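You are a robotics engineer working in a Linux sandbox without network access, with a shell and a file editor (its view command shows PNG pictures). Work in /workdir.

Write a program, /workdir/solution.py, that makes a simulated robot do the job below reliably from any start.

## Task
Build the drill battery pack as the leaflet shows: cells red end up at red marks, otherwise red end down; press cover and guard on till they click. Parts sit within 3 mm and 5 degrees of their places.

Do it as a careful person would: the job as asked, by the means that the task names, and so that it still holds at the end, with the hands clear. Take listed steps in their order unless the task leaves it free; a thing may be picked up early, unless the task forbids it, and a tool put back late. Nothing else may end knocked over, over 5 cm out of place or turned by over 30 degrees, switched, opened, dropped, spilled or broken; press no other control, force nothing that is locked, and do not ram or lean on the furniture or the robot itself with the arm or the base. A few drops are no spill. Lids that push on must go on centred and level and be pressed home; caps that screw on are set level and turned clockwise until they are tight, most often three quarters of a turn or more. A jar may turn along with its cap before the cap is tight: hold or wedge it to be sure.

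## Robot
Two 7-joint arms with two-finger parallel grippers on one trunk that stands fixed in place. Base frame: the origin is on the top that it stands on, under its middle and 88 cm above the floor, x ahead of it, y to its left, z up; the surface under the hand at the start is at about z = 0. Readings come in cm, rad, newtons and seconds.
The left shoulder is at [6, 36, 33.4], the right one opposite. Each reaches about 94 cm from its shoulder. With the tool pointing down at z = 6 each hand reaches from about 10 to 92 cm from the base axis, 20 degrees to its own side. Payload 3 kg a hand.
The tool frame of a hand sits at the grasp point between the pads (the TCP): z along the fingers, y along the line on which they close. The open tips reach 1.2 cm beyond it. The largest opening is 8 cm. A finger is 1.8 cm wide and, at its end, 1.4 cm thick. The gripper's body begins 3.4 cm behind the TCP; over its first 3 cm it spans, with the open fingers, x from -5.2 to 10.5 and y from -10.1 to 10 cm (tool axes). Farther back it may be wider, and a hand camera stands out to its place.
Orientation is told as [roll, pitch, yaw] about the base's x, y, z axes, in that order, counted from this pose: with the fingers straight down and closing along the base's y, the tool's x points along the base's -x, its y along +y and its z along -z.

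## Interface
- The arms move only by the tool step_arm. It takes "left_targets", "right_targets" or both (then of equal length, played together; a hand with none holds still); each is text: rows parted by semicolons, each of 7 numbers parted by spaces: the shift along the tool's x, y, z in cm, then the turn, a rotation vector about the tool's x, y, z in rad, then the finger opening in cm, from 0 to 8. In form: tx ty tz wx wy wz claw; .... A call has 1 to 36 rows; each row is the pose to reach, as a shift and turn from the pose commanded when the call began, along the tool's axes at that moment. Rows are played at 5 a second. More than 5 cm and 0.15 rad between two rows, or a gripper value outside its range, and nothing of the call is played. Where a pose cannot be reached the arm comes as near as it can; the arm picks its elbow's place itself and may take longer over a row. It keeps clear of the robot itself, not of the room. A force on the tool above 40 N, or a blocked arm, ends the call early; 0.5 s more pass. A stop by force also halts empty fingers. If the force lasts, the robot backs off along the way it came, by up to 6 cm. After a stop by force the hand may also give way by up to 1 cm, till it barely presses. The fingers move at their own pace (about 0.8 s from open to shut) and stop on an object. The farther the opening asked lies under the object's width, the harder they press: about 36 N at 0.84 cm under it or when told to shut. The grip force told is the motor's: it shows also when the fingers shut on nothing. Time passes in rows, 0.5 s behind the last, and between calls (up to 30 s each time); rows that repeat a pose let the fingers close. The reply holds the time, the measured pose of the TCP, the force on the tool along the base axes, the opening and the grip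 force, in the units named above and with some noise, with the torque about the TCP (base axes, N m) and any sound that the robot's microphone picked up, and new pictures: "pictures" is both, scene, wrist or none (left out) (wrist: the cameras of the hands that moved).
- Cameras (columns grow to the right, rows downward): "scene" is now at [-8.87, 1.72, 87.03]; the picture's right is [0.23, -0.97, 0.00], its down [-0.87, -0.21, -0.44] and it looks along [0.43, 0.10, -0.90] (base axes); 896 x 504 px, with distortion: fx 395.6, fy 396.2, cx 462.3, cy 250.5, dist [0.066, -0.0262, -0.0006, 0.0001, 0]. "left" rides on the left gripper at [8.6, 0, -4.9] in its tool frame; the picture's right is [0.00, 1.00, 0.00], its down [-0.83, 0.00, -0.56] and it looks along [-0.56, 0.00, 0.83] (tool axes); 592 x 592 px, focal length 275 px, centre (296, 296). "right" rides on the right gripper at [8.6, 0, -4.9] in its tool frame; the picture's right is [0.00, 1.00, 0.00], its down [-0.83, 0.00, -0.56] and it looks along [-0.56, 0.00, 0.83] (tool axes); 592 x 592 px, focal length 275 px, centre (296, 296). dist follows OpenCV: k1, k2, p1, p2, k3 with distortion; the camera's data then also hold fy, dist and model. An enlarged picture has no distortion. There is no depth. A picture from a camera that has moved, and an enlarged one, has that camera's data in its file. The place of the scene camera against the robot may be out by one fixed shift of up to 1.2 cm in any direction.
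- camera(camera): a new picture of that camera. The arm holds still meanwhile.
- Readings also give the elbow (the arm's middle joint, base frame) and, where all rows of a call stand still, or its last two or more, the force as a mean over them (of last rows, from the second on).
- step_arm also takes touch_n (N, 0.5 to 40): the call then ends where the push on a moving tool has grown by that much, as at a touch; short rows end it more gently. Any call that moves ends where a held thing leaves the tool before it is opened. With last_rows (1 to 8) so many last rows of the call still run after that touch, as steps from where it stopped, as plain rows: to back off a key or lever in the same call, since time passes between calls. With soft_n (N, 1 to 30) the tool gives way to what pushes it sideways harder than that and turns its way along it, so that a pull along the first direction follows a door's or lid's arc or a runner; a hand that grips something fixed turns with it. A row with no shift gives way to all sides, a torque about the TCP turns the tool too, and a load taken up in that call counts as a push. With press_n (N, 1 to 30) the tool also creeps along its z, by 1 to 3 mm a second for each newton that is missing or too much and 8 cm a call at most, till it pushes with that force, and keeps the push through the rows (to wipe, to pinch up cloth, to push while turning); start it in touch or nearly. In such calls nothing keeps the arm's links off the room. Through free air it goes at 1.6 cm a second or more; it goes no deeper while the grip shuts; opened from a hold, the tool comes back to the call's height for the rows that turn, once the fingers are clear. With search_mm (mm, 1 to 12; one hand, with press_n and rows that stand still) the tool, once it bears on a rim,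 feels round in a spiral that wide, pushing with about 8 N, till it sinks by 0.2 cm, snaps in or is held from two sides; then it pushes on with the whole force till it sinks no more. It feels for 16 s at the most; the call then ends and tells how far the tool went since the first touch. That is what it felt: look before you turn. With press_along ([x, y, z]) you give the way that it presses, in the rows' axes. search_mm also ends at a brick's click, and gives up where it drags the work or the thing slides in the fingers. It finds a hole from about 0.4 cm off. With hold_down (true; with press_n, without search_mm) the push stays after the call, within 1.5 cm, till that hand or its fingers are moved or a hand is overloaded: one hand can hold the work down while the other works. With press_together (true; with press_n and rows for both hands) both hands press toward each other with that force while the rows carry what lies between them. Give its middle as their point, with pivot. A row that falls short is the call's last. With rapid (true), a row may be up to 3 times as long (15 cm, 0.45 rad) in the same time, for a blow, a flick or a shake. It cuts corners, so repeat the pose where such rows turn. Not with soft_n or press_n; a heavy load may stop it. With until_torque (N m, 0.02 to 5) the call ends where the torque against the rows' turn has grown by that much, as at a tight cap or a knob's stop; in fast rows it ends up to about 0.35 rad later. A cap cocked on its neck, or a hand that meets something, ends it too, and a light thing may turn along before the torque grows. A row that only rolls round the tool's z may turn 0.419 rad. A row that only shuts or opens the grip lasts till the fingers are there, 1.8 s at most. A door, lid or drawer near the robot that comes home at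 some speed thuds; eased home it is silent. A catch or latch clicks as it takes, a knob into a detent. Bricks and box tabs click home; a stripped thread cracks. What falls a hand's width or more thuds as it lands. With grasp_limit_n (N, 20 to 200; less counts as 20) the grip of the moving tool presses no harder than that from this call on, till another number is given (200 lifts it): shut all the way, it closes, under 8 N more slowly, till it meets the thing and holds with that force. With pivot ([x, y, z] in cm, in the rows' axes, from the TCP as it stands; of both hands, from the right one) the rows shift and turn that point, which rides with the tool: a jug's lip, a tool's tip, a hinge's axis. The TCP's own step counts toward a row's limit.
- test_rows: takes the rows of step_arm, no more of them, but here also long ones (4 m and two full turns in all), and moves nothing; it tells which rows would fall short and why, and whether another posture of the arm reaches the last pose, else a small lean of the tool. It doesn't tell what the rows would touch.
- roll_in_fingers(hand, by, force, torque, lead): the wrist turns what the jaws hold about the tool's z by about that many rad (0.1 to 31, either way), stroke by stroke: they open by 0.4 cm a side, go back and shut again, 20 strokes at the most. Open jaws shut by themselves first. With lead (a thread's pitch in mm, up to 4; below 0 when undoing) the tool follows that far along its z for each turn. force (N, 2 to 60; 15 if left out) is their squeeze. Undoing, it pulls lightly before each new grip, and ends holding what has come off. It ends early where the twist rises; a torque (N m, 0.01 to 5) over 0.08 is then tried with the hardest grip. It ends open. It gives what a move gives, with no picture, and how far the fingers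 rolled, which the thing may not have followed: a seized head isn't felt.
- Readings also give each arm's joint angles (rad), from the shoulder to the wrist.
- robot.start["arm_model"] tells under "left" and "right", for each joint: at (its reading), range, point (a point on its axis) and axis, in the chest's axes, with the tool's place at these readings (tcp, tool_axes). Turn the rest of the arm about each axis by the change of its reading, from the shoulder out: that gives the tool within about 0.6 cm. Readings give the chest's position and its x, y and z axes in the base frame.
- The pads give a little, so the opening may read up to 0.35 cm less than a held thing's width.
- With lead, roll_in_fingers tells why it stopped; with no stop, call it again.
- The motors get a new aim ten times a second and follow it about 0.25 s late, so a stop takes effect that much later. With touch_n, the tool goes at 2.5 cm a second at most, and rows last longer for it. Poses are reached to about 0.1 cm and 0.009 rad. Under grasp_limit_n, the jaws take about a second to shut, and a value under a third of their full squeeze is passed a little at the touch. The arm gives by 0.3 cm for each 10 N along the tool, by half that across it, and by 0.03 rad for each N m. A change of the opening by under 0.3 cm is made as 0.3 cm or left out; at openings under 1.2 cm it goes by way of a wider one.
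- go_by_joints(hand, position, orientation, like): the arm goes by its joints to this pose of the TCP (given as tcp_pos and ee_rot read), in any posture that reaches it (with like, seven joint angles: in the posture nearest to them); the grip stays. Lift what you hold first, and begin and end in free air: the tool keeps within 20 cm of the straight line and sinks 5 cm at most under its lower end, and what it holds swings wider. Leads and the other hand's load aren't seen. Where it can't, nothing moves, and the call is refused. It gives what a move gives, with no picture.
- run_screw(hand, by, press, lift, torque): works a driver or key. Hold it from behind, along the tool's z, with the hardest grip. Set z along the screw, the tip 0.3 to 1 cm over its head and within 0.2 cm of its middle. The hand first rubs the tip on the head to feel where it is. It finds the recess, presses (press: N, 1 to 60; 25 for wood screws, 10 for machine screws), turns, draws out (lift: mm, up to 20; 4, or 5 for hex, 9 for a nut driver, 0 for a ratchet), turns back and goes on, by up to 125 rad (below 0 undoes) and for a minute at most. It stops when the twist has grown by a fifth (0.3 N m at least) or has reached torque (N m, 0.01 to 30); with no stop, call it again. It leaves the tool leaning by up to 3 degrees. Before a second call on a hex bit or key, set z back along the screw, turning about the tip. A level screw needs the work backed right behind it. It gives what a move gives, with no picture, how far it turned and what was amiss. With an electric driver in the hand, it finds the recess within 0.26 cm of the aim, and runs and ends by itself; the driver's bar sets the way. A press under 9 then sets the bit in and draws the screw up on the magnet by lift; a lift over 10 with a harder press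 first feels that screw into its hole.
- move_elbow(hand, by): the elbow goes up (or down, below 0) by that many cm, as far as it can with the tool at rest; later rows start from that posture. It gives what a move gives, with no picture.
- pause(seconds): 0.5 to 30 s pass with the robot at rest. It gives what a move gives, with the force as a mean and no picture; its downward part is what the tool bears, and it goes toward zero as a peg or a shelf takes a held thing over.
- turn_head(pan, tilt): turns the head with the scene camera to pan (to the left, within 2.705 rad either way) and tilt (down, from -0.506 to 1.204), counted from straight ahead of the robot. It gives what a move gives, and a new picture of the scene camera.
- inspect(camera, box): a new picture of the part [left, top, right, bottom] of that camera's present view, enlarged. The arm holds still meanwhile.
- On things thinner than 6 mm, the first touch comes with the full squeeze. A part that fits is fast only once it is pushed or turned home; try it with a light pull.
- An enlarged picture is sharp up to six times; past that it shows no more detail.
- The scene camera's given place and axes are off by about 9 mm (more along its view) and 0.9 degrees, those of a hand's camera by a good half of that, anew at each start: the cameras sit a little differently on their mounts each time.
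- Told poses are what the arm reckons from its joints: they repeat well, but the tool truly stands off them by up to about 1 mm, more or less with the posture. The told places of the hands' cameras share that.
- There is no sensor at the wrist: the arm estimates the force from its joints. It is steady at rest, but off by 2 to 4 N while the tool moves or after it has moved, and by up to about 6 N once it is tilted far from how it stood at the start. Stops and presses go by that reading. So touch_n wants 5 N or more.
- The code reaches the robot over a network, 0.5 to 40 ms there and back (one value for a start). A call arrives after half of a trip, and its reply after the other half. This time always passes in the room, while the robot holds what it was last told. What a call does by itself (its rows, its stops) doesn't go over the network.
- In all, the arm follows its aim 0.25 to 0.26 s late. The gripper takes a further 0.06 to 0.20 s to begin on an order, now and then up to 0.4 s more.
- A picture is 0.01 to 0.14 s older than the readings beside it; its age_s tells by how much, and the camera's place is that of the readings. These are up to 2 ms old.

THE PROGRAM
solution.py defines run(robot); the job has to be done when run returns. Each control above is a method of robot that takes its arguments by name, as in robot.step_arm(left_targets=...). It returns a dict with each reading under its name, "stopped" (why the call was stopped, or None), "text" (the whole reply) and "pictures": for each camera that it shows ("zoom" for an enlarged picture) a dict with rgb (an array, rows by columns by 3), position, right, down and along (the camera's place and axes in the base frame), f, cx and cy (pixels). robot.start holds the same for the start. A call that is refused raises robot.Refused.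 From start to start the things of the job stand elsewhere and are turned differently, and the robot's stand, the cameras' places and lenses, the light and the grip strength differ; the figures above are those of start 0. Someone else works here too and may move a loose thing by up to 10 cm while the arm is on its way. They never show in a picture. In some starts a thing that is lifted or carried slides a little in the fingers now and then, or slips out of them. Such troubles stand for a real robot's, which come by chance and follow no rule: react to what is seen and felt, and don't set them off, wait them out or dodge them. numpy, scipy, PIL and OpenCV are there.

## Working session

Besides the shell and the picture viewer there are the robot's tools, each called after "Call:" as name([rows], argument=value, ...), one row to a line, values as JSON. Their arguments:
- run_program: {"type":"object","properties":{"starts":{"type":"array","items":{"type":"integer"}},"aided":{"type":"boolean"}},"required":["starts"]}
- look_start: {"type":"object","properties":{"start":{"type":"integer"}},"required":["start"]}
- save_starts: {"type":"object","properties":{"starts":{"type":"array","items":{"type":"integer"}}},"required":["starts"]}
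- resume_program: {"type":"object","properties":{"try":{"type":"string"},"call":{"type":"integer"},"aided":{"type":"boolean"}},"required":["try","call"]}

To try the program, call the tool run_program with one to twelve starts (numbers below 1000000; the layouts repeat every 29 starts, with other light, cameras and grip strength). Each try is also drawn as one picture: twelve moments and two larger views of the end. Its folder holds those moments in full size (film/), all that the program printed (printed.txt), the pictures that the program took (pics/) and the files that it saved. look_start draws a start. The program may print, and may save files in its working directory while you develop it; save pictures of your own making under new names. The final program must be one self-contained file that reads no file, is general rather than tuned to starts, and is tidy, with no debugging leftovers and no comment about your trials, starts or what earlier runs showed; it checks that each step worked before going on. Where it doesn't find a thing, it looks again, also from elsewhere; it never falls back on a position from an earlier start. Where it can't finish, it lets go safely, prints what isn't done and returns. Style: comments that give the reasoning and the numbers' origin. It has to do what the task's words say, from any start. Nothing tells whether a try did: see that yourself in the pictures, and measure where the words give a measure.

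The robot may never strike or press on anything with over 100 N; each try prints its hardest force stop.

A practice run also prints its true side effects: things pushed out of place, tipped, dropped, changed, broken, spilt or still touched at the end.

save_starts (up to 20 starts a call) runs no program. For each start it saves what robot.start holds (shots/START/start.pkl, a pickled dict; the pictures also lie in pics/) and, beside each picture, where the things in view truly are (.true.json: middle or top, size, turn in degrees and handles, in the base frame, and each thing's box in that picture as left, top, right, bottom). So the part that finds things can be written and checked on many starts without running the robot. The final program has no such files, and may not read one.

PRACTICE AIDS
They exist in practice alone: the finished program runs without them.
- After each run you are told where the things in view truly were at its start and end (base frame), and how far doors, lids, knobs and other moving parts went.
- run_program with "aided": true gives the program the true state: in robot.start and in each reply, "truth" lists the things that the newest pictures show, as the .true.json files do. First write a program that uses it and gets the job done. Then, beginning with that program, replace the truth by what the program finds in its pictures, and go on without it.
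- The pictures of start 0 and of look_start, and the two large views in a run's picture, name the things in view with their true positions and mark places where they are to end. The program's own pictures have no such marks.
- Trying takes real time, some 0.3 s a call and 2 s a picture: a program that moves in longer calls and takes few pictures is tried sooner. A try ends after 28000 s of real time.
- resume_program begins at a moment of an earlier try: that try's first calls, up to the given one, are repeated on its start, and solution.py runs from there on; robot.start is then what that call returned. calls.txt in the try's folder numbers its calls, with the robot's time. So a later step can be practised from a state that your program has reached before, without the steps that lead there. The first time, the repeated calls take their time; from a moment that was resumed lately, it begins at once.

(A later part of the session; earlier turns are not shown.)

```bash
cd /workdir && wc -l src/*.py && cat src/a_base.py src/b_view.py
```

```text
   125 src/a_base.py
   341 src/b_view.py
   249 src/c_scene.py
   209 src/d_arm.py
    21 src/dev_common.py
    89 src/dev_hooks.py
    33 src/dev_survey.py
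     5 src/dev_sv2.py
    44 src/dev_x1.py
    68 src/dev_x2.py
    31 src/dev_x3.py
    26 src/dev_x4.py
    19 src/dev_x5.py
    24 src/dev_x6.py
    23 src/dev_x7.py
   243 src/e_plan.py
   566 src/f_job.py
  2116 total
"""Build the drill battery pack: back row, front row, link plate, cover, guard.

Lengths are in cm and angles in rad; a pose is a 4 x 4 matrix in the base frame.
All measuring is done with the hand cameras, which are first calibrated on the case.
"""
from collections import namedtuple
from copy import copy
from functools import lru_cache
from itertools import product

import cv2
import numpy as np
from scipy import ndimage
from scipy.optimize import least_squares
from scipy.spatial import cKDTree
from scipy.spatial.transform import Rotation

PI = np.pi

# Sizes of the parts, measured by fitting outlines to calibrated pictures. "Half" sizes run from
# the middle. A part's frame lies in the middle of its underside, with x along its length and
# pointing to the end with the tower. The case's frame lies in its top face, the cell's in its
# middle with z pointing to the red end.
BOARD_TOP = 0.9                     # the job board's thickness; the bench is z = 0
CASE_TOP, CASE_HALF = 3.3, (8.2, 3.8)
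PITCH, ROW, POCKET_HALF = 2.64, 2.07, 1.17
MARK_HALF = (1.14, 0.863)           # a red and a white mark together
PIN_X, PIN_TOP = 7.1, 3.3
CELL_R, CELL_HALF, BEVEL = 1.1, 2.15, 0.1
BAND, CONTACT_R = 1.29, (0.88, 0.45)  # where the red starts; the contacts on the green and the red end
PLATE_HALF, PLATE_THICK = (7.7, 3.4), 0.3
TOWER_X, TOWER_HALF, TOWER_TOP = 2.6, (1.3, 1.1), 4.5
COVER_HALF, COVER_TOP = (8.55, 4.15), 5.0
CHIMNEY_HALF, CHIMNEY_BORE, CHIMNEY_TOP = (1.7, 1.5), (1.4, 1.2), 7.2
GUARD_HALF, GUARD_TOP = (1.7, 1.5), 1.5

# Each part as upright prisms: middle (x), half size, corner radius, bottom, top, colour.
SHAPES = {
    'cell': [(0, (CELL_R, CELL_R), CELL_R, -CELL_HALF, CELL_HALF, 'cell')],
    'plate': [(0, PLATE_HALF, 0.43, 0, PLATE_THICK, 'blue'), (TOWER_X, TOWER_HALF, 0.05, PLATE_THICK, TOWER_TOP, 'dark')],
    'cover': [(0, COVER_HALF, 0.52, 0, COVER_TOP, 'red'), (TOWER_X, CHIMNEY_HALF, 0.05, COVER_TOP, CHIMNEY_TOP, 'red')],
    'guard': [(0, GUARD_HALF, 0.1, 0, GUARD_TOP, 'yellow')],
    'case': [(0, (8.5, 4.1), 0.4, -2.4, -1.1, 'dark'), (0, CASE_HALF, 0.4, -1.1, 0, 'dark')]
            + [(x, (0.3, 0.3), 0.3, 0, PIN_TOP, 'dark') for x in (-PIN_X, PIN_X)],
}
# The wooden fittings in the case's frame: x range, y range and top above the bench.
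BOARD = ((-34.5, 34.5), (-7.1, 15.2), BOARD_TOP)
TRAY = ((-33.8, -9.0), (2.6, 12.8), 1.6)
JIG = ((-9.9, 9.9), (-5.4, 5.4), 2.1)

# The hand, from the robot's data sheet.
TIP = 1.2                           # the fingertips reach this far beyond the TCP
DOWN = np.diag([-1.0, 1.0, -1.0])   # the tool's axes at roll, pitch, yaw = 0
CAMERA_PLACE = np.array([8.6, 0.0, -4.9])
CAMERA_AXES = Rotation.from_matrix([[0, -0.8267, -0.5627], [1, 0, 0], [0, -0.5627, 0.8267]]).as_matrix()


class Trouble(Exception):
    """A step did not work out; the text says which."""


# ---------------------------------------------------------------- geometry

def pose(place=(0, 0, 0), axes=np.eye(3)):
    result = np.eye(4)
    result[:3, :3], result[:3, 3] = axes, place
    return result


def shift(x=0.0, y=0.0, z=0.0):
    return pose((x, y, z))


def turn(x=0.0, y=0.0, z=0.0):
    return pose(axes=Rotation.from_rotvec([x, y, z]).as_matrix())


def step(six):
    """The pose made of a shift and a rotation vector."""
    return pose(six[:3], cv2.Rodrigues(np.array(six[3:6], float))[0])


def between(start, end):
    """The shift and rotation vector from one pose to another, along the first one's axes."""
    change = inverse(start) @ end
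    return np.r_[change[:3, 3], Rotation.from_matrix(change[:3, :3]).as_rotvec()]


def inverse(frame):
    return pose(-frame[:3, :3].T @ frame[:3, 3], frame[:3, :3].T)


def apply(frame, points):
    return np.asarray(points, float) @ frame[:3, :3].T + frame[:3, 3]


def apply_all(frames, points):
    return points @ frames[:, :3, :3].transpose(0, 2, 1) + frames[:, None, :3, 3]


def unit(vector):
    return vector / np.maximum(np.linalg.norm(vector, axis=-1, keepdims=True), 1e-9)


def length(vector):
    return float(np.linalg.norm(vector))


def heading(frame):
    return float(np.arctan2(frame[1, 0], frame[0, 0]))


def tool_pose(place, yaw=0.0, pitch=0.0):
    return shift(*place) @ turn(z=yaw) @ turn(y=pitch) @ pose(axes=DOWN)


def at_height(frame, z):
    return shift(z=z - frame[2, 3]) @ frame


def block(xs, ys, zs, gap=0.6):
    """Points that fill the box with these ranges, no farther apart than gap."""
    axes = [np.linspace(low, high, int(np.ceil(abs(high - low) / gap)) + 1) for low, high in (xs, ys, zs)]
    return np.stack(np.meshgrid(*axes, indexing='ij'), -1).reshape(-1, 3)


# ---------------------------------------------------------------- pictures

def ramp(value, low, high):
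    return np.clip((value - low) / (high - low), 0, 1)


def tint(rgb, name):
    """How much white-balanced pixels show a colour, from 0 to 1. Ratios keep shadows out of it."""
    r, g, b = rgb[..., 0] + 6, rgb[..., 1] + 6, rgb[..., 2] + 6     # the 6 damps noise in the dark
    if name == 'green':
        return ramp(g / np.maximum(r, b), 1.08, 1.28)
    if name == 'red':
        return ramp((r - g) / r - 2 * np.maximum(g - b, 0) / r, 0.1, 0.26)
    if name == 'blue':
        return ramp(b / np.maximum(r, 0.9 * g), 1.12, 1.35)
    if name == 'yellow':
        return ramp(g / b, 1.65, 2.05) * ramp(g / r, 0.66, 0.74) * ramp(r / g, 0.92, 1.0)
    if name == 'grey':
        return ramp(np.ptp(rgb, axis=-1) / g, 0.3, 0.2)
    if name == 'cell':
        return np.maximum(tint(rgb, 'green'), tint(rgb, 'red'))
    if name == 'dark':
        return ramp(np.maximum(np.maximum(r, g), b), 100, 70)
    raise ValueError(name)


def finger_blocks(opening):
    """Corners of the pads and of the slanting links behind them, in the tool frame."""
    pad = [(x, y, z) for x in (-0.9, 0.9) for y in (-0.1, 1.4) for z in (-0.9, TIP)]
    link = [(x, y, z) for x in (-1.0, 1.0) for y, z in ((0.8, -0.9), (1.5, 0.0), (1.2, -3.6), (3.0, -2.4), (3.0, -3.6))]
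    return [(np.array(part) + (0, opening / 2, 0)) * (1, side, 1) for part in (pad, link) for side in (1, -1)]


class View:
    """A hand camera's picture, with the pose of the tool that it was taken from."""

    def __init__(self, picture, tool, opening, camera):
        self.raw = picture['rgb']
        self.focal = float(picture['f'])
        self.centre = np.array([picture['cx'], picture['cy']]) - 0.5    # arrays count from a pixel's middle
        self.tool, self.opening, self.camera = tool, opening, camera
        self.cache = {}

    @property
    def frame(self):
        return self.tool @ self.camera.mount

    def pixels(self, local):
        return local[..., :2] / np.maximum(local[..., 2:], 0.3) * self.focal + self.centre

    def project(self, points):
        return self.pixels(apply(inverse(self.frame), points))

    def colours(self, pixels):
        if 'rgb' not in self.cache:
            self.cache['rgb'] = self.raw.astype(np.float32)
        return sample(self.cache['rgb'], pixels) * self.camera.balance

    def layer(self, name):
        if name not in self.cache:
            layer = tint(self.raw * self.camera.balance, name)
            if name == 'cell':                          # its grey contacts lie within its colours
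                layer = np.maximum(layer, ndimage.binary_fill_holes(cv2.dilate(layer, np.ones((3, 3))) > 0.2)
                                   & (cv2.erode(layer, np.ones((3, 3))) < 0.2) & (self.layer('grey') > 0.5))
            self.cache[name] = np.float32(layer)
        return self.cache[name]

    def hue(self):
        """The logarithms of red to green and of green to blue."""
        if 'hue' not in self.cache:
            self.cache['hue'] = -np.diff(np.log(cv2.blur(self.raw * self.camera.balance, (2, 2)) + 6), axis=2)
        return self.cache['hue']

    def region(self, points):
        """1 within the picture of the points' convex hull."""
        mask = np.zeros(self.raw.shape[:2], np.uint8)
        local = apply(inverse(self.frame), points)
        if (local[:, 2] > 0.5).any():
            cv2.fillConvexPoly(mask, cv2.convexHull(np.int32(self.pixels(local[local[:, 2] > 0.5]).round())), 1)
        return mask

    def to_grid(self, image, corner, grain, shape, z):
        """The picture laid onto a level grid at height z, with rows along x and columns along y."""
        lens = np.array([[self.focal, 0, self.centre[0]], [0, self.focal, self.centre[1]], [0, 0, 1]])
        grid = np.array([[0, grain, corner[0]], [grain, 0, corner[1]], [0, 0, z], [0, 0, 1]])
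        mode = cv2.INTER_NEAREST if image.dtype == np.uint8 else cv2.INTER_LINEAR
        return cv2.warpPerspective(image, lens @ inverse(self.frame)[:3] @ grid, shape[::-1], flags=cv2.WARP_INVERSE_MAP + mode)

    def open_part(self):
        """1 where the picture is not covered by the hand's own fingers or body."""
        if 'open' not in self.cache:
            body = block((-2.2, 2.2), (-10, 10), (-3.6, -3.4), 20)
            mask = np.float32(sum(self.region(apply(self.tool, part)) for part in finger_blocks(self.opening) + [body]) == 0)
            self.cache['open'] = cv2.erode(mask, np.ones((5, 5)), borderValue=0)
        return self.cache['open']

    def shows(self, pixels):
        return sample(self.open_part(), pixels) > 0.99


def sample(image, pixels):
    """The image's values at pixel places of any shape; zero outside it."""
    flat = pixels.reshape(-1, 2).astype(np.float32)
    width = 4096                                        # OpenCV's maps must stay under 32767 a side
    padded = np.zeros((-(-max(len(flat), 1) // width) * width, 2), np.float32)
    padded[:len(flat)] = flat
    values = cv2.remap(image, padded.reshape(-1, width, 2), None, cv2.INTER_LINEAR)
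    return values.reshape((-1,) + image.shape[2:])[:len(flat)].reshape(pixels.shape[:-1] + image.shape[2:])


class Camera:
    """What is learnt about one hand camera: its pose on the tool and its white balance."""

    def __init__(self):
        self.mount = pose(CAMERA_PLACE, CAMERA_AXES)
        self.balance = np.ones(3, np.float32)


# ---------------------------------------------------------------- outlines and their fit
# An outline is a list of (points, tangents, colour). Seen from the camera, the named colour lies
# to the left of the tangent. 'dark' and 'light' ask for a step in brightness instead.

def rounded_box(middle, half, radius, z, colour, gap=0.4):
    """The rim of a level rounded rectangle, counter-clockwise from above."""
    points, tangents = [], []
    for quarter in range(4):
        a, b = half if quarter % 2 == 0 else half[::-1]
        along = np.linspace(-1, 1, int(2 * (b - radius) / gap) + 3)[1:-1] * (b - radius)
        arc = np.linspace(0, PI / 2, int(1.6 * radius / gap + 0.5) + 2)[1:-1]
        side = np.r_[np.c_[np.full(len(along), a), along],
                     np.c_[a - radius + radius * np.cos(arc), b - radius + radius * np.sin(arc)]]
        direction = np.r_[np.tile([0, 1], (len(along), 1)), np.c_[-np.sin(arc), np.cos(arc)]]
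        spin = turn(z=quarter * PI / 2)[:2, :2].T
        points.append(side @ spin + middle)
        tangents.append(direction @ spin)
    points, tangents = np.concatenate(points), np.concatenate(tangents)
    return np.c_[points, np.full(len(points), z)], np.c_[tangents, np.zeros(len(points))], colour


CASE_OUTLINE = ([rounded_box((k * PITCH, 0), MARK_HALF, 0, 0, 'light') for k in range(-2, 3)]
                + [rounded_box((k * PITCH, y), (POCKET_HALF,) * 2, 0.73, 0, 'dark')
                   for k in range(-2, 3) for y in (-ROW, ROW)]
                + [rounded_box((0, 0), CASE_HALF, 0.4, 0, 'any')])


def corner_points(prism):
    """Points on the rounded corners of a prism's plan."""
    x, half, radius = prism[:3]
    angles = np.arange(0.025, 2 * PI, 0.05)
    ring = np.c_[np.cos(angles), np.sin(angles)]
    return np.sign(ring) * np.subtract(half, radius) + radius * ring + (x, 0)


def hull_points(prism, frame):
    plan = corner_points(prism)[::4]
    return apply(frame, np.r_[np.c_[plan, np.full(len(plan), prism[3])], np.c_[plan, np.full(len(plan), prism[4])]])


def silhouette(prism, eye):
    """The edges of a prism between the faces that the eye sees and those that it does not."""
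    x, half, radius, low, high, colour = prism
    points, tangents, _ = rounded_box((x, 0), half, radius, 0, colour, 0.25 if half[0] < 2 else 0.5)
    facing = np.cross(eye - points, tangents)[:, 2] > 0
    pieces = [(points[facing != seen] + (0, 0, z), tangents[facing != seen] * (way if seen else -way), colour)
              for z, seen, way in ((high, eye[2] > high, 1), (low, eye[2] < low, -1))]
    if facing.any() and high - low > 1:
        plan, heights = corner_points(prism), np.arange(low + 0.25, high - 0.2, 0.25)
        bearing = np.angle(((plan - eye[:2]) @ (1, 1j)) / (x - eye[:2] @ (1, 1j)))
        for spot, way in ((plan[bearing.argmin()], 1), (plan[bearing.argmax()], -1)):
            pieces.append((np.c_[np.tile(spot, (len(heights), 1)), heights], np.tile((0, 0, way), (len(heights), 1)), colour))
    return pieces


def cell_outline(eye, focal):
    """A cell's bevelled silhouette, the edge of its red band and the contact on the end in view."""
    pieces = silhouette(SHAPES['cell'][0], eye)
    for points, tangents, _ in pieces[:2]:              # of the bevel's two circles the outer one shows
        normals = np.cross(tangents, eye - points)
        narrow = abs(normals[:, 2]) > np.linalg.norm(normals[:, :2], axis=1)
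        points *= np.where(narrow[:, None], (1 - BEVEL / CELL_R, 1 - BEVEL / CELL_R, 1), (1, 1, 1 - BEVEL / CELL_HALF))
    points, tangents, _ = rounded_box((0, 0), (CELL_R,) * 2, CELL_R, BAND, 'red', 0.25)
    near = np.cross(unit(eye - points), tangents)[:, 2] > 0.15
    pieces.append((points[near], tangents[near], 'red'))
    end = np.sign(eye[2])
    radius = CONTACT_R[int(end > 0)]
    if (CELL_R - radius) * focal / length(eye) < 3.5:   # so thin a ring round the contact is a blur
        del pieces[int(end < 0)]
    elif abs(eye[2]) - CELL_HALF > 0.3 * length(eye):
        points, tangents, _ = rounded_box((0, 0), (radius,) * 2, radius, end * CELL_HALF, 'cell', 0.25)
        pieces.append((points, -end * tangents, 'cell'))
    return pieces


def outline_of(kind, eye, focal):
    """A part's outline for an eye at this place in the part's frame."""
    if kind == 'case':
        return CASE_OUTLINE
    if kind == 'cell':
        return cell_outline(eye, focal)
    pieces = [piece for prism in SHAPES[kind] for piece in silhouette(prism, eye)]
    if kind == 'cover':
        pieces.append(rounded_box((TOWER_X, 0), CHIMNEY_BORE, 0, CHIMNEY_TOP, 'dark', 0.25))
    return pieces


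def find_edges(view, frame, kind, reach, floor):
    """Looks for the edge of each outline point above the floor, within reach (cm) across it.

    Returns the points in view, the edges' normals in the picture, the edges' places along those
    normals, and which of them were found.
    """
    to_camera = inverse(view.frame) @ frame
    outline = outline_of(kind, inverse(to_camera)[:3, 3], view.focal)
    points = np.concatenate([piece[0] for piece in outline])
    tangents = np.concatenate([piece[1] for piece in outline])
    names = np.concatenate([[piece[2]] * len(piece[0]) for piece in outline])
    local = apply(to_camera, points)
    spots = view.pixels(local)
    along = unit(view.pixels(apply(to_camera, points + 0.01 * tangents)) - spots)
    normals = along[:, ::-1] * (-1, 1)                  # these point away from the named colour
    keep = (local[:, 2] > 1) & (apply(frame, points)[:, 2] > floor)
    keep &= view.shows(spots + 3 * normals) & view.shows(spots - 3 * normals)
    points, names, spots, along, normals = points[keep], names[keep], spots[keep], along[keep], normals[keep]
    if not keep.any():
        return points, normals, np.zeros(0), np.zeros(0, bool)
    width = np.clip(reach * view.focal / np.median(local[keep, 2]), 2, 40)
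    offsets = np.arange(-int(width) - 3, int(width) + 3.1, 0.5)
    across = spots[:, None] + normals[:, None] * offsets[:, None]
    profile = sum(view.colours(across + k * along[:, None]) for k in (-1.5, 0, 1.5)) / 3
    # Steps are taken over 2 px; the colours on both sides are read 2.5 px from the edge.
    strength = np.linalg.norm(profile[:, 7:-3] - profile[:, 3:-7], axis=2)
    inner, outer, offsets = profile[:, :-10], profile[:, 10:], offsets[5:-5]
    fits = np.ones_like(strength)
    for name in set(names):
        rows = names == name
        if name in ('dark', 'light'):
            brighter = inner[rows].max(2) > outer[rows].max(2)
            fits[rows] = brighter == (name == 'light')
        elif name != 'any':
            fits[rows] = tint(inner[rows], name) * (1 - 0.8 * tint(outer[rows], name))
    peak = (strength[:, 1:-1] >= strength[:, :-2]) & (strength[:, 1:-1] > strength[:, 2:]) & (strength[:, 1:-1] > 5)
    peak &= view.shows(across[:, 6:-6]) & (fits[:, 1:-1] > 0.12)
    merit = peak * np.sqrt(strength[:, 1:-1]) * fits[:, 1:-1] / (1 + (offsets[1:-1] / width) ** 2)
    best, each = merit.argmax(1) + 1, np.arange(len(points))
    before, top, after = (strength[each, best + k] for k in (-1, 0, 1))
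    fine = 0.25 * (before - after) / np.minimum(before - 2 * top + after, -1e-6)    # the parabola's crest
    return points, normals, (spots * normals).sum(1) + offsets[best] + fine, merit.max(1) > 0


def fit_part(views, kind, guess, spread, reaches=(0.5, 0.25, 0.12), axes=np.eye(3), floor=-9.0):
    """Moves a part from the guessed pose until its outline lies on the pictures' edges.

    spread tells how far it is expected from there: three shifts and three turns, along axes.
    Returns the pose and the share of the outline in view that has an edge within 0.06 cm or 1 px.
    """
    spread, x, hinge = np.asarray(spread, float), np.zeros(6), pose(guess[:3, 3], axes)
    part = inverse(hinge) @ guess
    for reach in reaches:
        edges, scale, total = [], [], 0
        for view in views:
            to_hinge = inverse(view.frame) @ hinge
            points, normals, places, found = find_edges(view, hinge @ step(x) @ part, kind, reach, floor)
            edges.append((view, to_hinge, apply(part, points[found]), normals[found], places[found]))
            scale.append(view.focal / apply(to_hinge @ step(x) @ part, points[found])[:, 2])
            total += len(points)
        scale = np.concatenate(scale)
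        if len(scale) < 12:
            return guess, 0.0

        def misses(x):
            move = step(x)
            return np.concatenate([(view.pixels(apply(to_hinge @ move, points)) * normals).sum(1) - places
                                   for view, to_hinge, points, normals, places in edges])

        slope = np.array([misses(x + 1e-4 * row) - misses(x) for row in np.eye(6)]).T / 1e-4
        for tolerance in (reach / 2, reach / 4, reach / 6, reach / 6):
            # Cauchy weights. Neighbouring points err together, so each counts as 1 px of noise.
            miss = misses(x)
            weight = 1 / (1 + (miss / np.maximum(tolerance * scale, 0.5)) ** 2)
            x = x - np.linalg.solve(slope.T * weight @ slope + np.diag(spread ** -2),
                                    slope.T * weight @ miss + x / spread ** 2)
    return hinge @ step(x) @ part, float((abs(misses(x)) < np.maximum(0.06 * scale, 1)).sum() / total)


def calibrate(camera, sightings):
    """Sets the camera's mount so that the sightings (view, case's pose in the camera's frame) agree.

    Returns the level case's pose and the typical disagreement that is left, in cm.
    """
    nominal = pose(CAMERA_PLACE, CAMERA_AXES)
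    first = sightings[0][0].tool @ nominal @ sightings[0][1]
    guess = shift(*first[:2, 3], CASE_TOP) @ turn(z=heading(first))
    spots = block((-6, 6), (-3, 3), (0, 0), 6)

    def misses(x):
        case, mount = guess @ step([*x[:3], 0, 0, x[3]]), nominal @ step(x[4:])
        return np.array([np.cross(unit(apply(seen, spots)), apply(inverse(view.tool @ mount) @ case, spots))
                         for view, seen in sightings])

    # The data sheet's mount errors are 5 mm and half a degree; the case's height is known well.
    # A good sighting is right to 0.03, and arcsinh keeps a bad one from counting for much more.
    spread = np.array([2, 2, 0.05, 0.2] + [0.6] * 3 + [0.01] * 3)
    x = least_squares(lambda x: np.r_[np.arcsinh(misses(x).ravel() / 0.03), x / spread], np.zeros(10), x_scale=spread).x
    camera.mount = nominal @ step(x[4:])
    for view, _ in sightings:
        view.cache.pop('open', None)
    return guess @ step([*x[:3], 0, 0, x[3]]), np.median(np.linalg.norm(misses(x), axis=2))


def find_case(view, around, span):
    """Matches the bright strip of marks on its dark block against the picture, laid flat."""
    grain = 0.15
    ticks = np.arange(-span, span, grain)
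    x, y = np.meshgrid(around[0] + ticks, around[1] + ticks, indexing='ij')
    spots = view.project(np.dstack([x, y, np.full_like(x, CASE_TOP)]))
    flat = np.where(view.shows(spots), np.sqrt(view.colours(spots).max(2)), 12).astype(np.float32)
    u, v = np.meshgrid(*[np.arange(-60, 61) * grain] * 2, indexing='ij')
    best = (0.0, None)
    for yaw in np.radians(np.arange(-135, -44, 3)):     # its label faces the robot, give or take
        a, b = u * np.cos(yaw) + v * np.sin(yaw), v * np.cos(yaw) - u * np.sin(yaw)
        face = (abs(a) < CASE_HALF[0] - 0.3) & (abs(b) < CASE_HALF[1] - 0.3)
        marks = (abs(a) < 2.5 * PITCH) & (abs(b) < MARK_HALF[1]) & (abs((a / PITCH + 0.5) % 1 - 0.5) < MARK_HALF[0] / PITCH)
        pattern = np.where(face, marks - marks[face].mean(), 0).astype(np.float32)
        mean, power = (cv2.filter2D(image, -1, np.float32(face / face.sum())) for image in (flat, flat ** 2))
        match = cv2.filter2D(flat, -1, pattern / length(pattern)) / np.sqrt(face.sum() * (power - mean ** 2 + 1))
        spot = np.unravel_index(match.argmax(), match.shape)
        if match[spot] > best[0]:
            best = (match[spot], shift(x[spot], y[spot], CASE_TOP) @ turn(z=yaw))
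    return best[1] if best[0] > 0.6 else None


def mark_colours(views, case):
    """The colour of each pocket's mark, by (column, row); read beside its printed sign."""
    colours = {}
    for column, row in product(range(-2, 3), (-1, 1)):
        spots = apply(case, [(column * PITCH + x, row * 0.43, 0) for x in (-0.8, -0.65, 0.65, 0.8)])
        seen = [view.colours(view.project(spots))[view.shows(view.project(spots))] for view in views]
        colours[column, row] = np.median(np.concatenate(seen), axis=0)
    return colours
```

```bash
cd /workdir && cat src/c_scene.py
```

```text
# ---------------------------------------------------------------- finding the parts

CORNER, EXTENT = np.array([4.0, -46.0]), np.array([60.0, 116.0])    # the stretch of bench that the arms work on
COUNTS = {'cover': 1, 'plate': 1, 'guard': 1, 'cell': 10}


class Part:
    def __init__(self, kind, frame):
        self.kind, self.frame = kind, frame

    @property
    def upright(self):
        return abs(self.frame[2, 2]) > 0.97


def probes(kind, grow):
    """A few rings of points round a part's main body, this far outside its walls."""
    _, half, radius, low, high, _ = SHAPES[kind][0]
    heights = np.linspace(low + 0.2 * (high - low), high - 0.1, 2 if high - low < 2 else 3)
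    return np.concatenate([rounded_box((0, 0), np.add(half, grow), max(radius + grow, 0), z, '', 0.6 * half[1])[0]
                           for z in heights])


def lays(kind):
    """The ways in which a part may rest, turned in steps; halfway up, they serve for bench and board."""
    if kind == 'cell':
        ways = [shift(z=CELL_HALF)] + [shift(z=CELL_R) @ turn(z=yaw) @ turn(y=PI / 2) for yaw in np.arange(0, PI, PI / 10)]
    else:
        ways = [turn(z=yaw) for yaw in (np.arange(0, PI / 2, PI / 10) if kind == 'guard' else np.arange(0, PI, PI / 30))]
    return [shift(z=BOARD_TOP / 2) @ way for way in ways]


def guesses(views, kind):
    """Poses, the best first, at which the part's inside has its colour in all views and its outside not."""
    grain, rise = 0.3, 0.45
    shape = tuple(int(n) for n in EXTENT / grain)
    colour, top = SHAPES[kind][0][5], SHAPES[kind][0][4] - SHAPES[kind][0][3] + BOARD_TOP
    images = [np.dstack([view.layer(colour) * view.open_part(), view.open_part()]) for view in views]
    sums = np.array([sum(view.to_grid(image, CORNER, grain, shape, z) for view, image in zip(views, images))
                     for z in np.arange(0, top + rise, rise)])
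    volume = sums[..., 0] / np.maximum(sums[..., 1], 2)     # one view alone proves nothing
    found = []
    for lay in lays(kind):
        middle = apply(lay, probes(kind, -0.3))[:, 2].mean()
        spots = np.argwhere(cv2.blur(volume[int(round(middle / rise))], (9, 9) if kind == 'plate' else (3, 3)) > 0.45)
        score = np.zeros(shape, np.float32)
        for grow, weight in ((-0.3, 1), (0.45, -0.6)):
            x, y, z = np.round(apply(lay, probes(kind, grow)) / (grain, grain, rise)).astype(int).T
            score[tuple(spots.T)] += weight * volume[np.clip(z, 0, len(volume) - 1), np.clip(spots[:, :1] + x, 0, shape[0] - 1),
                                                     np.clip(spots[:, 1:] + y, 0, shape[1] - 1)].mean(1)
        peaks = np.argwhere((score > 0.35) & (score == cv2.dilate(score, np.ones((7, 7)))))
        found += [(score[tuple(peak)], shift(*(CORNER + peak * grain)) @ lay) for peak in peaks]
    return [frame for _, frame in sorted(found, key=lambda each: -each[0])]


def shown(views, points, colour):
    """The share of these points that have the colour, in the views that hold them."""
    values = [sample(view.layer(colour), view.project(points))[view.shows(view.project(points))] for view in views]
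    return np.concatenate(values + [[0]]).mean()


def ring(radius, z):
    return rounded_box((0, 0), (radius, radius), radius, z, '')[0]


def redness(views, frame):
    """How red the end of a cell looks that its z points to."""
    return shown(views, apply(frame, ring(0.85, CELL_HALF - 0.3)), 'red')


def red_end_first(views, frame):
    """The cell's pose with z toward its red end. Of a standing cell only the upper end is sure to show."""
    other = frame @ turn(x=PI)
    return frame if redness(views, frame) > (0.4 if frame[2, 2] > 0.7 else redness(views, other)) else other


def bare_wood(view, on_board, bench, board):
    """Where a picture shows the bench or the board, given their hues.

    Shade, glare and warm sunlight only scale a hue: the bench's by 0.75 to 2.1. Paper stays under 0.7.
    """
    hue = view.hue()

    def like(reference, low, high):
        scale = hue @ reference / (reference @ reference)
        return (scale > low) & (scale < high) & (np.linalg.norm(hue - scale[..., None] * reference, axis=2) < 0.06)

    return like(bench, 0.72, 2.1) | on_board & like(board, 0.7, 1.22)


class Scene:
    """What is known of the bench: the case, the loose parts, and a height map of all other things."""

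    GRAIN = 0.15
    LEVELS = np.r_[0.25:10:0.25, 10:18.1:1]             # close together where the hand passes
    TALL = 33.0                                         # taken for what reaches the top level

    def __init__(self, case):
        self.case, self.parts = case, []
        self.packed = {}                                # the parts that are in the pack, by step
        self.shape = tuple(int(n) for n in EXTENT / self.GRAIN)
        self.places = CORNER + self.GRAIN * np.indices(self.shape).transpose(1, 2, 0)
        self.free = np.tile(self.inside(BOARD, self.places), (len(self.LEVELS), 1, 1))    # the board holds only the job
        self.hues, self.others = None, None

    def inside(self, fitting, places, margin=0.0):
        (x0, x1), (y0, y1), _ = fitting
        x, y = np.moveaxis((np.asarray(places)[..., :2] - self.case[:2, 3]) @ self.case[:2, :2], -1, 0)
        return (x > x0 - margin) & (x < x1 + margin) & (y > y0 - margin) & (y < y1 + margin)

    def settle(self, views, kind, guess):
        """Fits a part from a rough guess. Returns the pose and the share of its outline that was found.

        The guess may be turned by a half or a quarter. Lying level is preferred to leaning.
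        """
        views = [view for view in views if view.shows(view.project(guess[:3, 3]))]
        place, standing = guess[:3, 3], kind == 'cell' and abs(guess[2, 2]) > 0.7
        base = BOARD_TOP * self.inside(BOARD, place, 0.5)
        if kind != 'cell':
            levels = [shift(*place[:2], base) @ turn(z=heading(guess) + by) for by in (0, PI / 2 if kind == 'guard' else PI)]
        elif standing:
            levels = [red_end_first(views, shift(*place[:2], base + CELL_HALF))]
        else:
            along = turn(z=np.arctan2(guess[1, 2], guess[0, 2])) @ turn(y=PI / 2)
            levels = [red_end_first(views, shift(*place[:2], base + CELL_R) @ along)]
        floor = TRAY[2] + 0.3 if standing and self.inside(TRAY, place) else -9
        reaches = (0.7, 0.35, 0.2, 0.12)
        fits = [fit_part(views, kind, level, [0.5, 0.5, 0.03, 0.004, 0.004, 0.15], reaches, floor=floor) for level in levels]
        if not standing and max(share for _, share in fits) < 0.8:
            leans = [turn(x, y) for x, y in ((0.3, 0), (-0.3, 0), (0, 0.3), (0, -0.3))] if kind == 'guard' else [np.eye(4)]
            for level, lean in product(levels, leans):
                start = shift(*place[:2], level[2, 3] - base + BOARD_TOP / 2) @ lean @ pose(axes=level[:3, :3])
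                frame, share = fit_part(views, kind, start, [0.5, 0.5, 0.5, 0.15, 0.15, 0.15], reaches)
                fits.append((frame, share - 0.08))
        return max(fits, key=lambda fit: fit[1])

    def refit(self, view, part):
        """Fits a known part to one close view; what rests level keeps its height."""
        standing = part.kind == 'cell' and part.upright
        level = standing or abs(part.frame[2, 2] - (part.kind != 'cell')) < (0.03 if part.kind == 'cell' else 0.0002)
        floor = TRAY[2] + 0.3 if standing and self.inside(TRAY, part.frame[:3, 3]) else -9
        spread = [0.4, 0.4, 0.03, 0.004, 0.004, 0.1] if level else [0.4, 0.4, 0.12, 0.04, 0.04, 0.1]
        return fit_part([view], part.kind, part.frame, spread, (0.6, 0.3, 0.15, 0.1), floor=floor)

    def find(self, views, kind, count):
        """Adds up to count parts of this kind that the views show."""
        tried = [part.frame[:3, 3] for part in self.parts if part.kind == kind]
        for guess in guesses(views, kind):
            if count == 0 or len(tried) > 25:
                break
            if any(length(guess[:2, 3] - place[:2]) < 1.9 for place in tried):
                continue
            if self.inside(JIG, guess[:3, 3], -1):      # that is the pack itself
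                continue
            if kind == 'cell' and shown(views, apply(guess, probes(kind, -0.3)), 'green') < 0.04:
                continue
            frame, share = self.settle(views, kind, guess)
            tried.append(guess[:3, 3])
            if kind == 'cell' and frame[2, 2] > -0.7 and redness(views, frame) < 0.3:
                continue
            if share > (0.45 if kind == 'cell' else 0.55):  # wrong guesses score about 0.3, right ones 0.8
                self.parts.append(Part(kind, frame))
                count -= 1

    def carve(self, views):
        """Marks as free all the air that a camera has looked through, onto bare wood or a known part."""
        board = apply(at_height(self.case, BOARD_TOP), block(*BOARD[:2], (0, 0), 1))
        around = apply(at_height(self.case, 0), block(*np.add(BOARD[:2], (-6, 6)), (0, 0), 1))
        if self.hues is None:                           # most of the board, and of the strip round it, is bare
            self.hues = [np.median(np.concatenate([sample(view.hue(), view.project(spots))[view.shows(view.project(spots))]
                                                   for view in views]), axis=0)
                         for spots in (around[~self.inside(BOARD, around, 1)], board[~self.inside(TRAY, board)])]
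        for view in views:
            clear = bare_wood(view, view.region(board) > 0, *self.hues)
            for part in self.parts:
                for prism in SHAPES[part.kind]:
                    clear |= (view.region(hull_points(prism, part.frame)) > 0) & (view.layer(prism[5]) > 0.3)
            # The majority decides: specks and seams are no things, and blurred edges are no wood.
            clear = cv2.medianBlur(np.uint8(clear), 5) * np.uint8(view.open_part())
            for z, free in zip(self.LEVELS, self.free):
                free |= view.to_grid(clear, CORNER, self.GRAIN, self.shape, z) > 0
        tops = np.r_[self.TALL, self.LEVELS[:0:-1]]     # by the highest level that is filled, counted from above
        heights = np.where(self.free.all(0), 0, tops[np.argmin(self.free[::-1], axis=0)])
        # Nor are needles. What is left grows by one more grain, as blur lets each view carve a little too much.
        self.others = cv2.dilate(cv2.erode(np.float32(heights), np.ones((5, 5))), np.ones((7, 7)))


@lru_cache(maxsize=None)
def skin(kind, gap):
    """Points all over a part's faces, about gap apart."""
    rings = []
    for x, half, radius, low, high, _ in SHAPES[kind]:
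        walls = [(0, z) for z in np.linspace(low, high, int((high - low) / gap) + 2)]
        for inset, z in walls + list(product(np.arange(0, min(half), gap), (low, high))):
            rings.append(rounded_box((x, 0), np.subtract(half, inset), max(radius - inset, 0), z, '', gap)[0])
    return np.concatenate(rings)


def finger_points(opening):
    """Points on the pads and on the links that slant outward behind them, in the tool frame."""
    slant = block((-1, 1), (1.4, 1.4), (-3.4, -0.5), 0.7)
    slant[:, 1] -= 0.55 * (slant[:, 2] + 0.5)
    one = np.r_[block((-0.9, 0.9), (0, 1.4), (-0.9, TIP), 0.7), slant] + (0, opening / 2, 0)
    return np.r_[one, one * (1, -1, 1)]


# The rest of the hand, measured in the other hand's pictures: the body's underside and walls, the
# box on its back, the camera on its bracket, and the flange.
HAND_POINTS = np.concatenate(
    [block((-1.9, 1.9), (-10.1, 10.1), (-3.4, -3.4), 0.8)]
    + [block((x, x), (-10.1, 10.1), (z, z), 1.0) for half, z in ((2.4, -5), (3.2, -8), (3.2, -10)) for x in (-half, half)]
    + [block((-5.2, -2), (-1.6, 1.6), (-4.4, -4.4), 0.8), block((-5.2, -5.2), (-1.6, 1.6), (-8, -4.4), 0.8),
       apply(pose(CAMERA_PLACE, CAMERA_AXES), block((-1.2, 1.2), (-1.2, 1.2), (-1.8, 0), 0.9)), block((3, 8), (0, 0), (-6, -6))]
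    + [rounded_box((0, 0), (r, r), r, z, '', 1.5)[0] for r, z in ((4.5, -10.3), (8, -12.5), (8, -15))])


class Chart:
    """The heights of everything on the bench, widened by a few margins.

    Nothing counts as open underneath, so a pose that is clear can be reached straight from above.
    """

    MARGINS = (0.15, 0.3, 0.6, 1.2, 2.1)

    def __init__(self, scene, lifted=()):
        self.grain, heights = scene.GRAIN, scene.others.copy()
        for fitting in (BOARD, TRAY, JIG):
            heights = np.maximum(heights, np.float32(fitting[2] * scene.inside(fitting, scene.places)))
        self.shape = heights.shape
        for part in [Part('case', scene.case), *scene.packed.values(), *(part for part in scene.parts if part not in lifted)]:
            points = apply(part.frame, skin(part.kind, 0.1))
            np.maximum.at(heights.reshape(-1), self.index(points), np.float32(points[:, 2]))
        self.layers = []
        for more in np.diff(self.MARGINS, prepend=0):
            size = 2 * int(round(more / self.grain)) + 1
            heights = cv2.dilate(heights, cv2.getStructuringElement(cv2.MORPH_ELLIPSE, (size, size)))
            self.layers.append(heights.reshape(-1))

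    def index(self, points):
        cells = np.int32((points[..., :2] - CORNER) / self.grain + 0.5)
        return np.clip(cells[..., 0], 0, self.shape[0] - 1) * self.shape[1] + np.clip(cells[..., 1], 0, self.shape[1] - 1)

    def room(self, points, headroom=0.8):
        """How many of the margins each set of points keeps: sideways, and times headroom upward."""
        index = self.index(points)
        return sum((points[..., 2] - layer[index]).min(-1) > 0.1 + headroom * margin
                   for layer, margin in zip(self.layers, self.MARGINS))
```

```bash
cd /workdir && cat src/d_arm.py
```

```text
# ---------------------------------------------------------------- the arms

LINK_SKIN = 6.5 * unit(block((-1, 1), (-1, 1), (-1, -0.01), 0.7))   # the links are about 13 cm thick
HAND_TOP = np.array([(0, 0, -20.7)])                # where the last axis passes the wrist, in the tool frame


def hanging(tool):
    return tool[..., 2, 2] < -0.6


def spins(axis, angles):
    return Rotation.from_rotvec(np.outer(np.nan_to_num(angles), axis))


def angle_about(axis, start, end):
    """The angle about an axis from one direction to another."""
    return np.arctan2(np.cross(start, end) @ axis, (start * end).sum(-1) - (start @ axis) * (end @ axis))


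def two_turns(outer, inner, start, end, flip):
    """The angles about two square axes that bring start to end; flip picks one of two answers."""
    a, b = end @ outer, start @ inner
    c = flip * np.sqrt((end ** 2).sum(-1) - a ** 2 - b ** 2)
    halfway = a[..., None] * outer + np.asarray(b)[..., None] * inner + c[..., None] * np.cross(outer, inner)
    return angle_about(outer, halfway, end), angle_about(inner, start, halfway)


class Arm:
    """One arm: its kinematics, its moves and its camera."""

    def __init__(self, robot, side):
        self.robot, self.side, self.camera = robot, side, Camera()
        model = robot.start['arm_model'][side]
        chest = pose(robot.start['chest position'], np.array(robot.start['chest axes']).T)
        self.rest, (self.low, self.high) = np.array(model['at']), np.array(model['range']).T
        self.pivots, self.axes = apply(chest, model['point']), unit(np.array(model['axis']) @ chest[:3, :3].T)
        self.rest_tool = chest @ pose(model['tcp'], Rotation.from_matrix(np.array(model['tool_axes']).T).as_matrix())
        self.flange = apply(inverse(self.rest_tool), self.pivots[6])    # in the tool frame
        self.clicks = 0                                 # how many the microphone has heard in this arm's moves
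        self.note(robot.start)
        self.aim, self.grip = self.tool, 8.0
        self.load, self.hold = None, None               # the part in the fingers, and how they hold it
        self.case, self.parked = None, False            # the case's pose as this arm has measured it

    def note(self, reply):
        side = self.side
        self.tool = pose(reply[side + '_tcp_pos'], Rotation.from_euler('xyz', reply[side + '_ee_rot']).as_matrix() @ DOWN)
        self.joints, self.opening = np.array(reply[side + '_joint angles']), reply[side + '_opening']
        self.reply = reply
        self.clicks += any(line.startswith('heard') and ('snap' in line or 'click' in line) for line in reply['text'].split('\n'))

    # -- kinematics

    def forward(self, joints):
        """Tool poses, joint pivots and joint axes for a batch of postures."""
        count = len(joints)
        spin, move = np.tile(np.eye(3), (count, 1, 1)), np.zeros((count, 3))
        pivots, axes = np.zeros((count, 7, 3)), np.zeros((count, 7, 3))
        for k, (pivot, axis) in enumerate(zip(self.pivots, self.axes)):
            pivots[:, k], axes[:, k] = spin @ pivot + move, spin @ axis
            spin = spin @ Rotation.from_rotvec(np.outer(joints[:, k] - self.rest[k], axis)).as_matrix()
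            move = pivots[:, k] - spin @ pivot
        tools = np.tile(np.eye(4), (count, 1, 1))
        tools[:, :3, :3], tools[:, :3, 3] = spin @ self.rest_tool[:3, :3], spin @ self.rest_tool[:3, 3] + move
        return tools, pivots, axes

    def postures(self, goal):
        """All postures that reach a pose, in closed form, for every 0.04 rad of the last joint.

        Axes 1 to 3 meet in the shoulder and axes 5 and 6 in the wrist. So the distance between
        the two gives joint 4, the shoulder's bearing from the hand gives 5 and 6, and the turn
        that is left gives 1 to 3.
        """
        axes, (shoulder, elbow, wrist, flange) = self.axes, self.pivots[[0, 3, 4, 6]]
        change = goal @ inverse(self.rest_tool)
        q7 = np.tile(np.arange(self.low[6], self.high[6], 0.04) - self.rest[6], 4)
        flips = np.repeat([[1, 1], [1, -1], [-1, 1], [-1, -1]], len(q7) // 4, axis=0).T
        seen = spins(axes[6], q7).apply(apply(inverse(change), shoulder) - flange) + flange - wrist
        upper, lower = shoulder - elbow, wrist - elbow
        with np.errstate(invalid='ignore'):             # NaN marks what is out of reach
            bend = np.arccos((upper @ upper + lower @ lower - (seen ** 2).sum(1)) / (2 * length(upper) * length(lower)))
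            now = angle_about(axes[3], upper, lower) % (2 * PI)
            q4 = 2 * PI - bend - now
            q5, q6 = two_turns(axes[4], axes[5], seen, spins(axes[3], -q4).apply(upper) - lower, flips[0])
            left = Rotation.from_matrix(change[:3, :3]) * (
                spins(axes[3], q4) * spins(axes[4], q5) * spins(axes[5], q6) * spins(axes[6], q7)).inv()
            q1, q2 = two_turns(axes[0], axes[1], axes[2], left.apply(axes[2]), flips[1])
            q3 = angle_about(axes[2], axes[1], ((spins(axes[0], q1) * spins(axes[1], q2)).inv() * left).apply(axes[1]))
            joints = (np.c_[q1, q2, q3, q4, q5, q6, q7] + self.rest - self.low) % (2 * PI) + self.low
            joints = joints[((joints > self.low + 0.04) & (joints < self.high - 0.04)).all(1)]
        # With the wrist twisted round beyond a hanging hand, the robot would soon meet its own body.
        return joints[abs(joints[:, 4]) < 1.6] if hanging(goal) else joints

    def strain(self, joints):
        """How far postures are from easy ones.

        Easy means elbow up, not stretched out, and 0.3 rad of room to every stop, for closer to
        a stop the arm starts to swing its elbow on its own.
        """
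        _, q2, q3, q4, q5, _, _ = joints.T
        crowded = np.maximum(0.3 - np.minimum(self.high - joints, joints - self.low), 0)
        return ((1.5 * np.sin(q2) * np.sin(q3)) ** 2 + (0.8 * q3) ** 2 + (0.4 * q5) ** 2
                + (5 * np.maximum(1.1 - q4, 0)) ** 2 + ((8 * crowded) ** 2).sum(-1))

    def crowding(self, tools):
        """The costs of poses of the tool near an arm's base, where the robot keeps the hand off.

        By test_rows, the top of a hanging hand stays 29 from the axis of its own base and the rest
        of it 10. From the other base the forearm stays 22.5 and the hand 13. Each bound costs about 4.
        """
        own, other = self.pivots[0, :2], self.pivots[0, :2] * (1, -1)
        hand, top = apply_all(tools, HAND_POINTS)[..., :2], apply_all(tools, HAND_TOP)[..., :2]
        forearm = own + np.linspace(0.7, 1, 7)[:, None] * (top - own)
        gaps = np.array([np.linalg.norm(points - base, axis=2).min(1)
                         for points, base in ((top, own), (hand, own), (forearm, other), (hand, other))]).T
        costs = np.maximum(2 - (gaps - (29, 10, 22.5, 13)) / (1.5, 0.75, 1, 1), 0) ** 2
        return costs.sum(1) * hanging(tools)

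    def posture(self, goal, near=None, chart=None):
        """The easiest posture for a pose, near a given one and clear of what the chart shows, or None."""
        choice = self.postures(goal)
        choice = choice[np.argsort(self.strain(choice) + (0 if near is None else 3 * ((choice - near) ** 2).sum(1)))[:30]]
        if chart and len(choice):
            choice = choice[chart.room(self.link_points(choice)) > 1]
        return choice[0] if len(choice) else None

    def link_points(self, joints):
        """Points under and beside the wrist and the forearm, for a batch of postures."""
        _, pivots, axes = self.forward(joints)
        elbow, wrist, flange = pivots[:, 3], pivots[:, 4], pivots[:, 6]
        middles = [flange, wrist, wrist + 6 * axes[:, 5], wrist - 6 * axes[:, 5]] + [wrist + k * (elbow - wrist) for k in (0.25, 0.5)]
        return (np.stack(middles, 1)[:, :, None] + LINK_SKIN).reshape(len(joints), -1, 3)

    # -- moves

    def rows(self, goals, pace, hold=0):
        """Rows along straight lines through the goals, pace cm a row at most."""
        poses, last = [], self.aim
        for goal in goals:
            way = between(last, goal)
            count = max(1, int(np.ceil(max(length(way[:3]) / pace, length(way[3:]) / 0.13))))
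            poses += [last @ step(way * (k + 1) / count) for k in range(count)]
            last = goal
        return poses + [last] * hold

    def text(self, poses):
        return {self.side + '_targets': ';'.join(' '.join('%.4f' % v for v in (*between(self.aim, row), self.grip))
                                                 for row in poses)}

    def can_glide(self, *goals):
        return 'fall short' not in self.robot.test_rows(**self.text(goals))['text']

    def glide(self, *goals, pace=3.0, hold=0, **options):
        """Straight moves. Returns whether the tool got there without a stop."""
        poses = self.rows(goals, pace, hold)
        for first in range(0, len(poses), 36):
            part = poses[first:first + 36]
            self.note(self.robot.step_arm(**self.text(part), **options))
            arrived = not self.reply['stopped'] and 'out of reach' not in self.reply['text']
            # Rows count from the commanded pose, which is only known while the tool follows it.
            lag = between(part[-1], self.tool)
            self.aim = part[-1] if arrived and length(lag[:3]) < 0.2 and length(lag[3:]) < 0.015 else self.tool
            if not arrived:
                return False
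        return True

    def push(self, force, rows, **options):
        """Presses straight down for so many rows."""
        self.note(self.robot.step_arm(**self.text([self.aim] * rows), press_n=force,
                                      press_along=(-self.aim[2, :3]).tolist(), **options))
        self.aim = self.tool

        self.grip = opening
        self.glide(self.aim, hold=1)

    def swing(self, goal, joints):
        """A move by joints. Returns whether the tool got there, or None if the robot refused the move."""
        axes = goal[:3, :3] @ DOWN
        yaw = heading(axes)
        level = turn(z=-yaw)[:3, :3] @ axes
        angles = np.arctan2(-level[1, 2], level[1, 1]), np.arctan2(-level[2, 0], level[0, 0]), yaw
        try:
            self.note(self.robot.go_by_joints(hand=self.side, position=goal[:3, 3].tolist(), like=joints.tolist(),
                                              orientation=[float(angle) for angle in angles]))
        except self.robot.Refused:
            return None
        arrived = length(between(goal, self.tool)[:3]) < 0.3 and not self.reply['stopped']
        self.aim = goal if arrived else self.tool
        return arrived

    def look(self, points=None):
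        """A picture: the whole view, or enlarged to just hold these points."""
        if points is None:
            picture = self.robot.camera(camera=self.side)['pictures'][self.side]
        else:
            whole = self.robot.start['pictures'][self.side]
            size = whole['rgb'].shape[0]
            spots = View(whole, self.tool, self.opening, self.camera).project(points)
            half = int(np.clip(np.ptp(spots, axis=0).max() / 2 + 5, size / 8, size / 2))
            x, y = np.clip((spots.min(0) + spots.max(0)) / 2, half, size - half).astype(int).tolist()
            picture = self.robot.inspect(camera=self.side, box=[x - half, y - half, x + half, y + half])['pictures']['zoom']
        return self.view(picture)

    def view(self, picture):
        # The camera's told axes have more digits than the tool's, so they give the tool's turn.
        axes = Rotation.from_matrix(np.array([picture['right'], picture['down'], picture['along']]).T).as_matrix()
        return View(picture, pose(self.tool[:3, 3], axes @ CAMERA_AXES.T), self.opening, self.camera)
```

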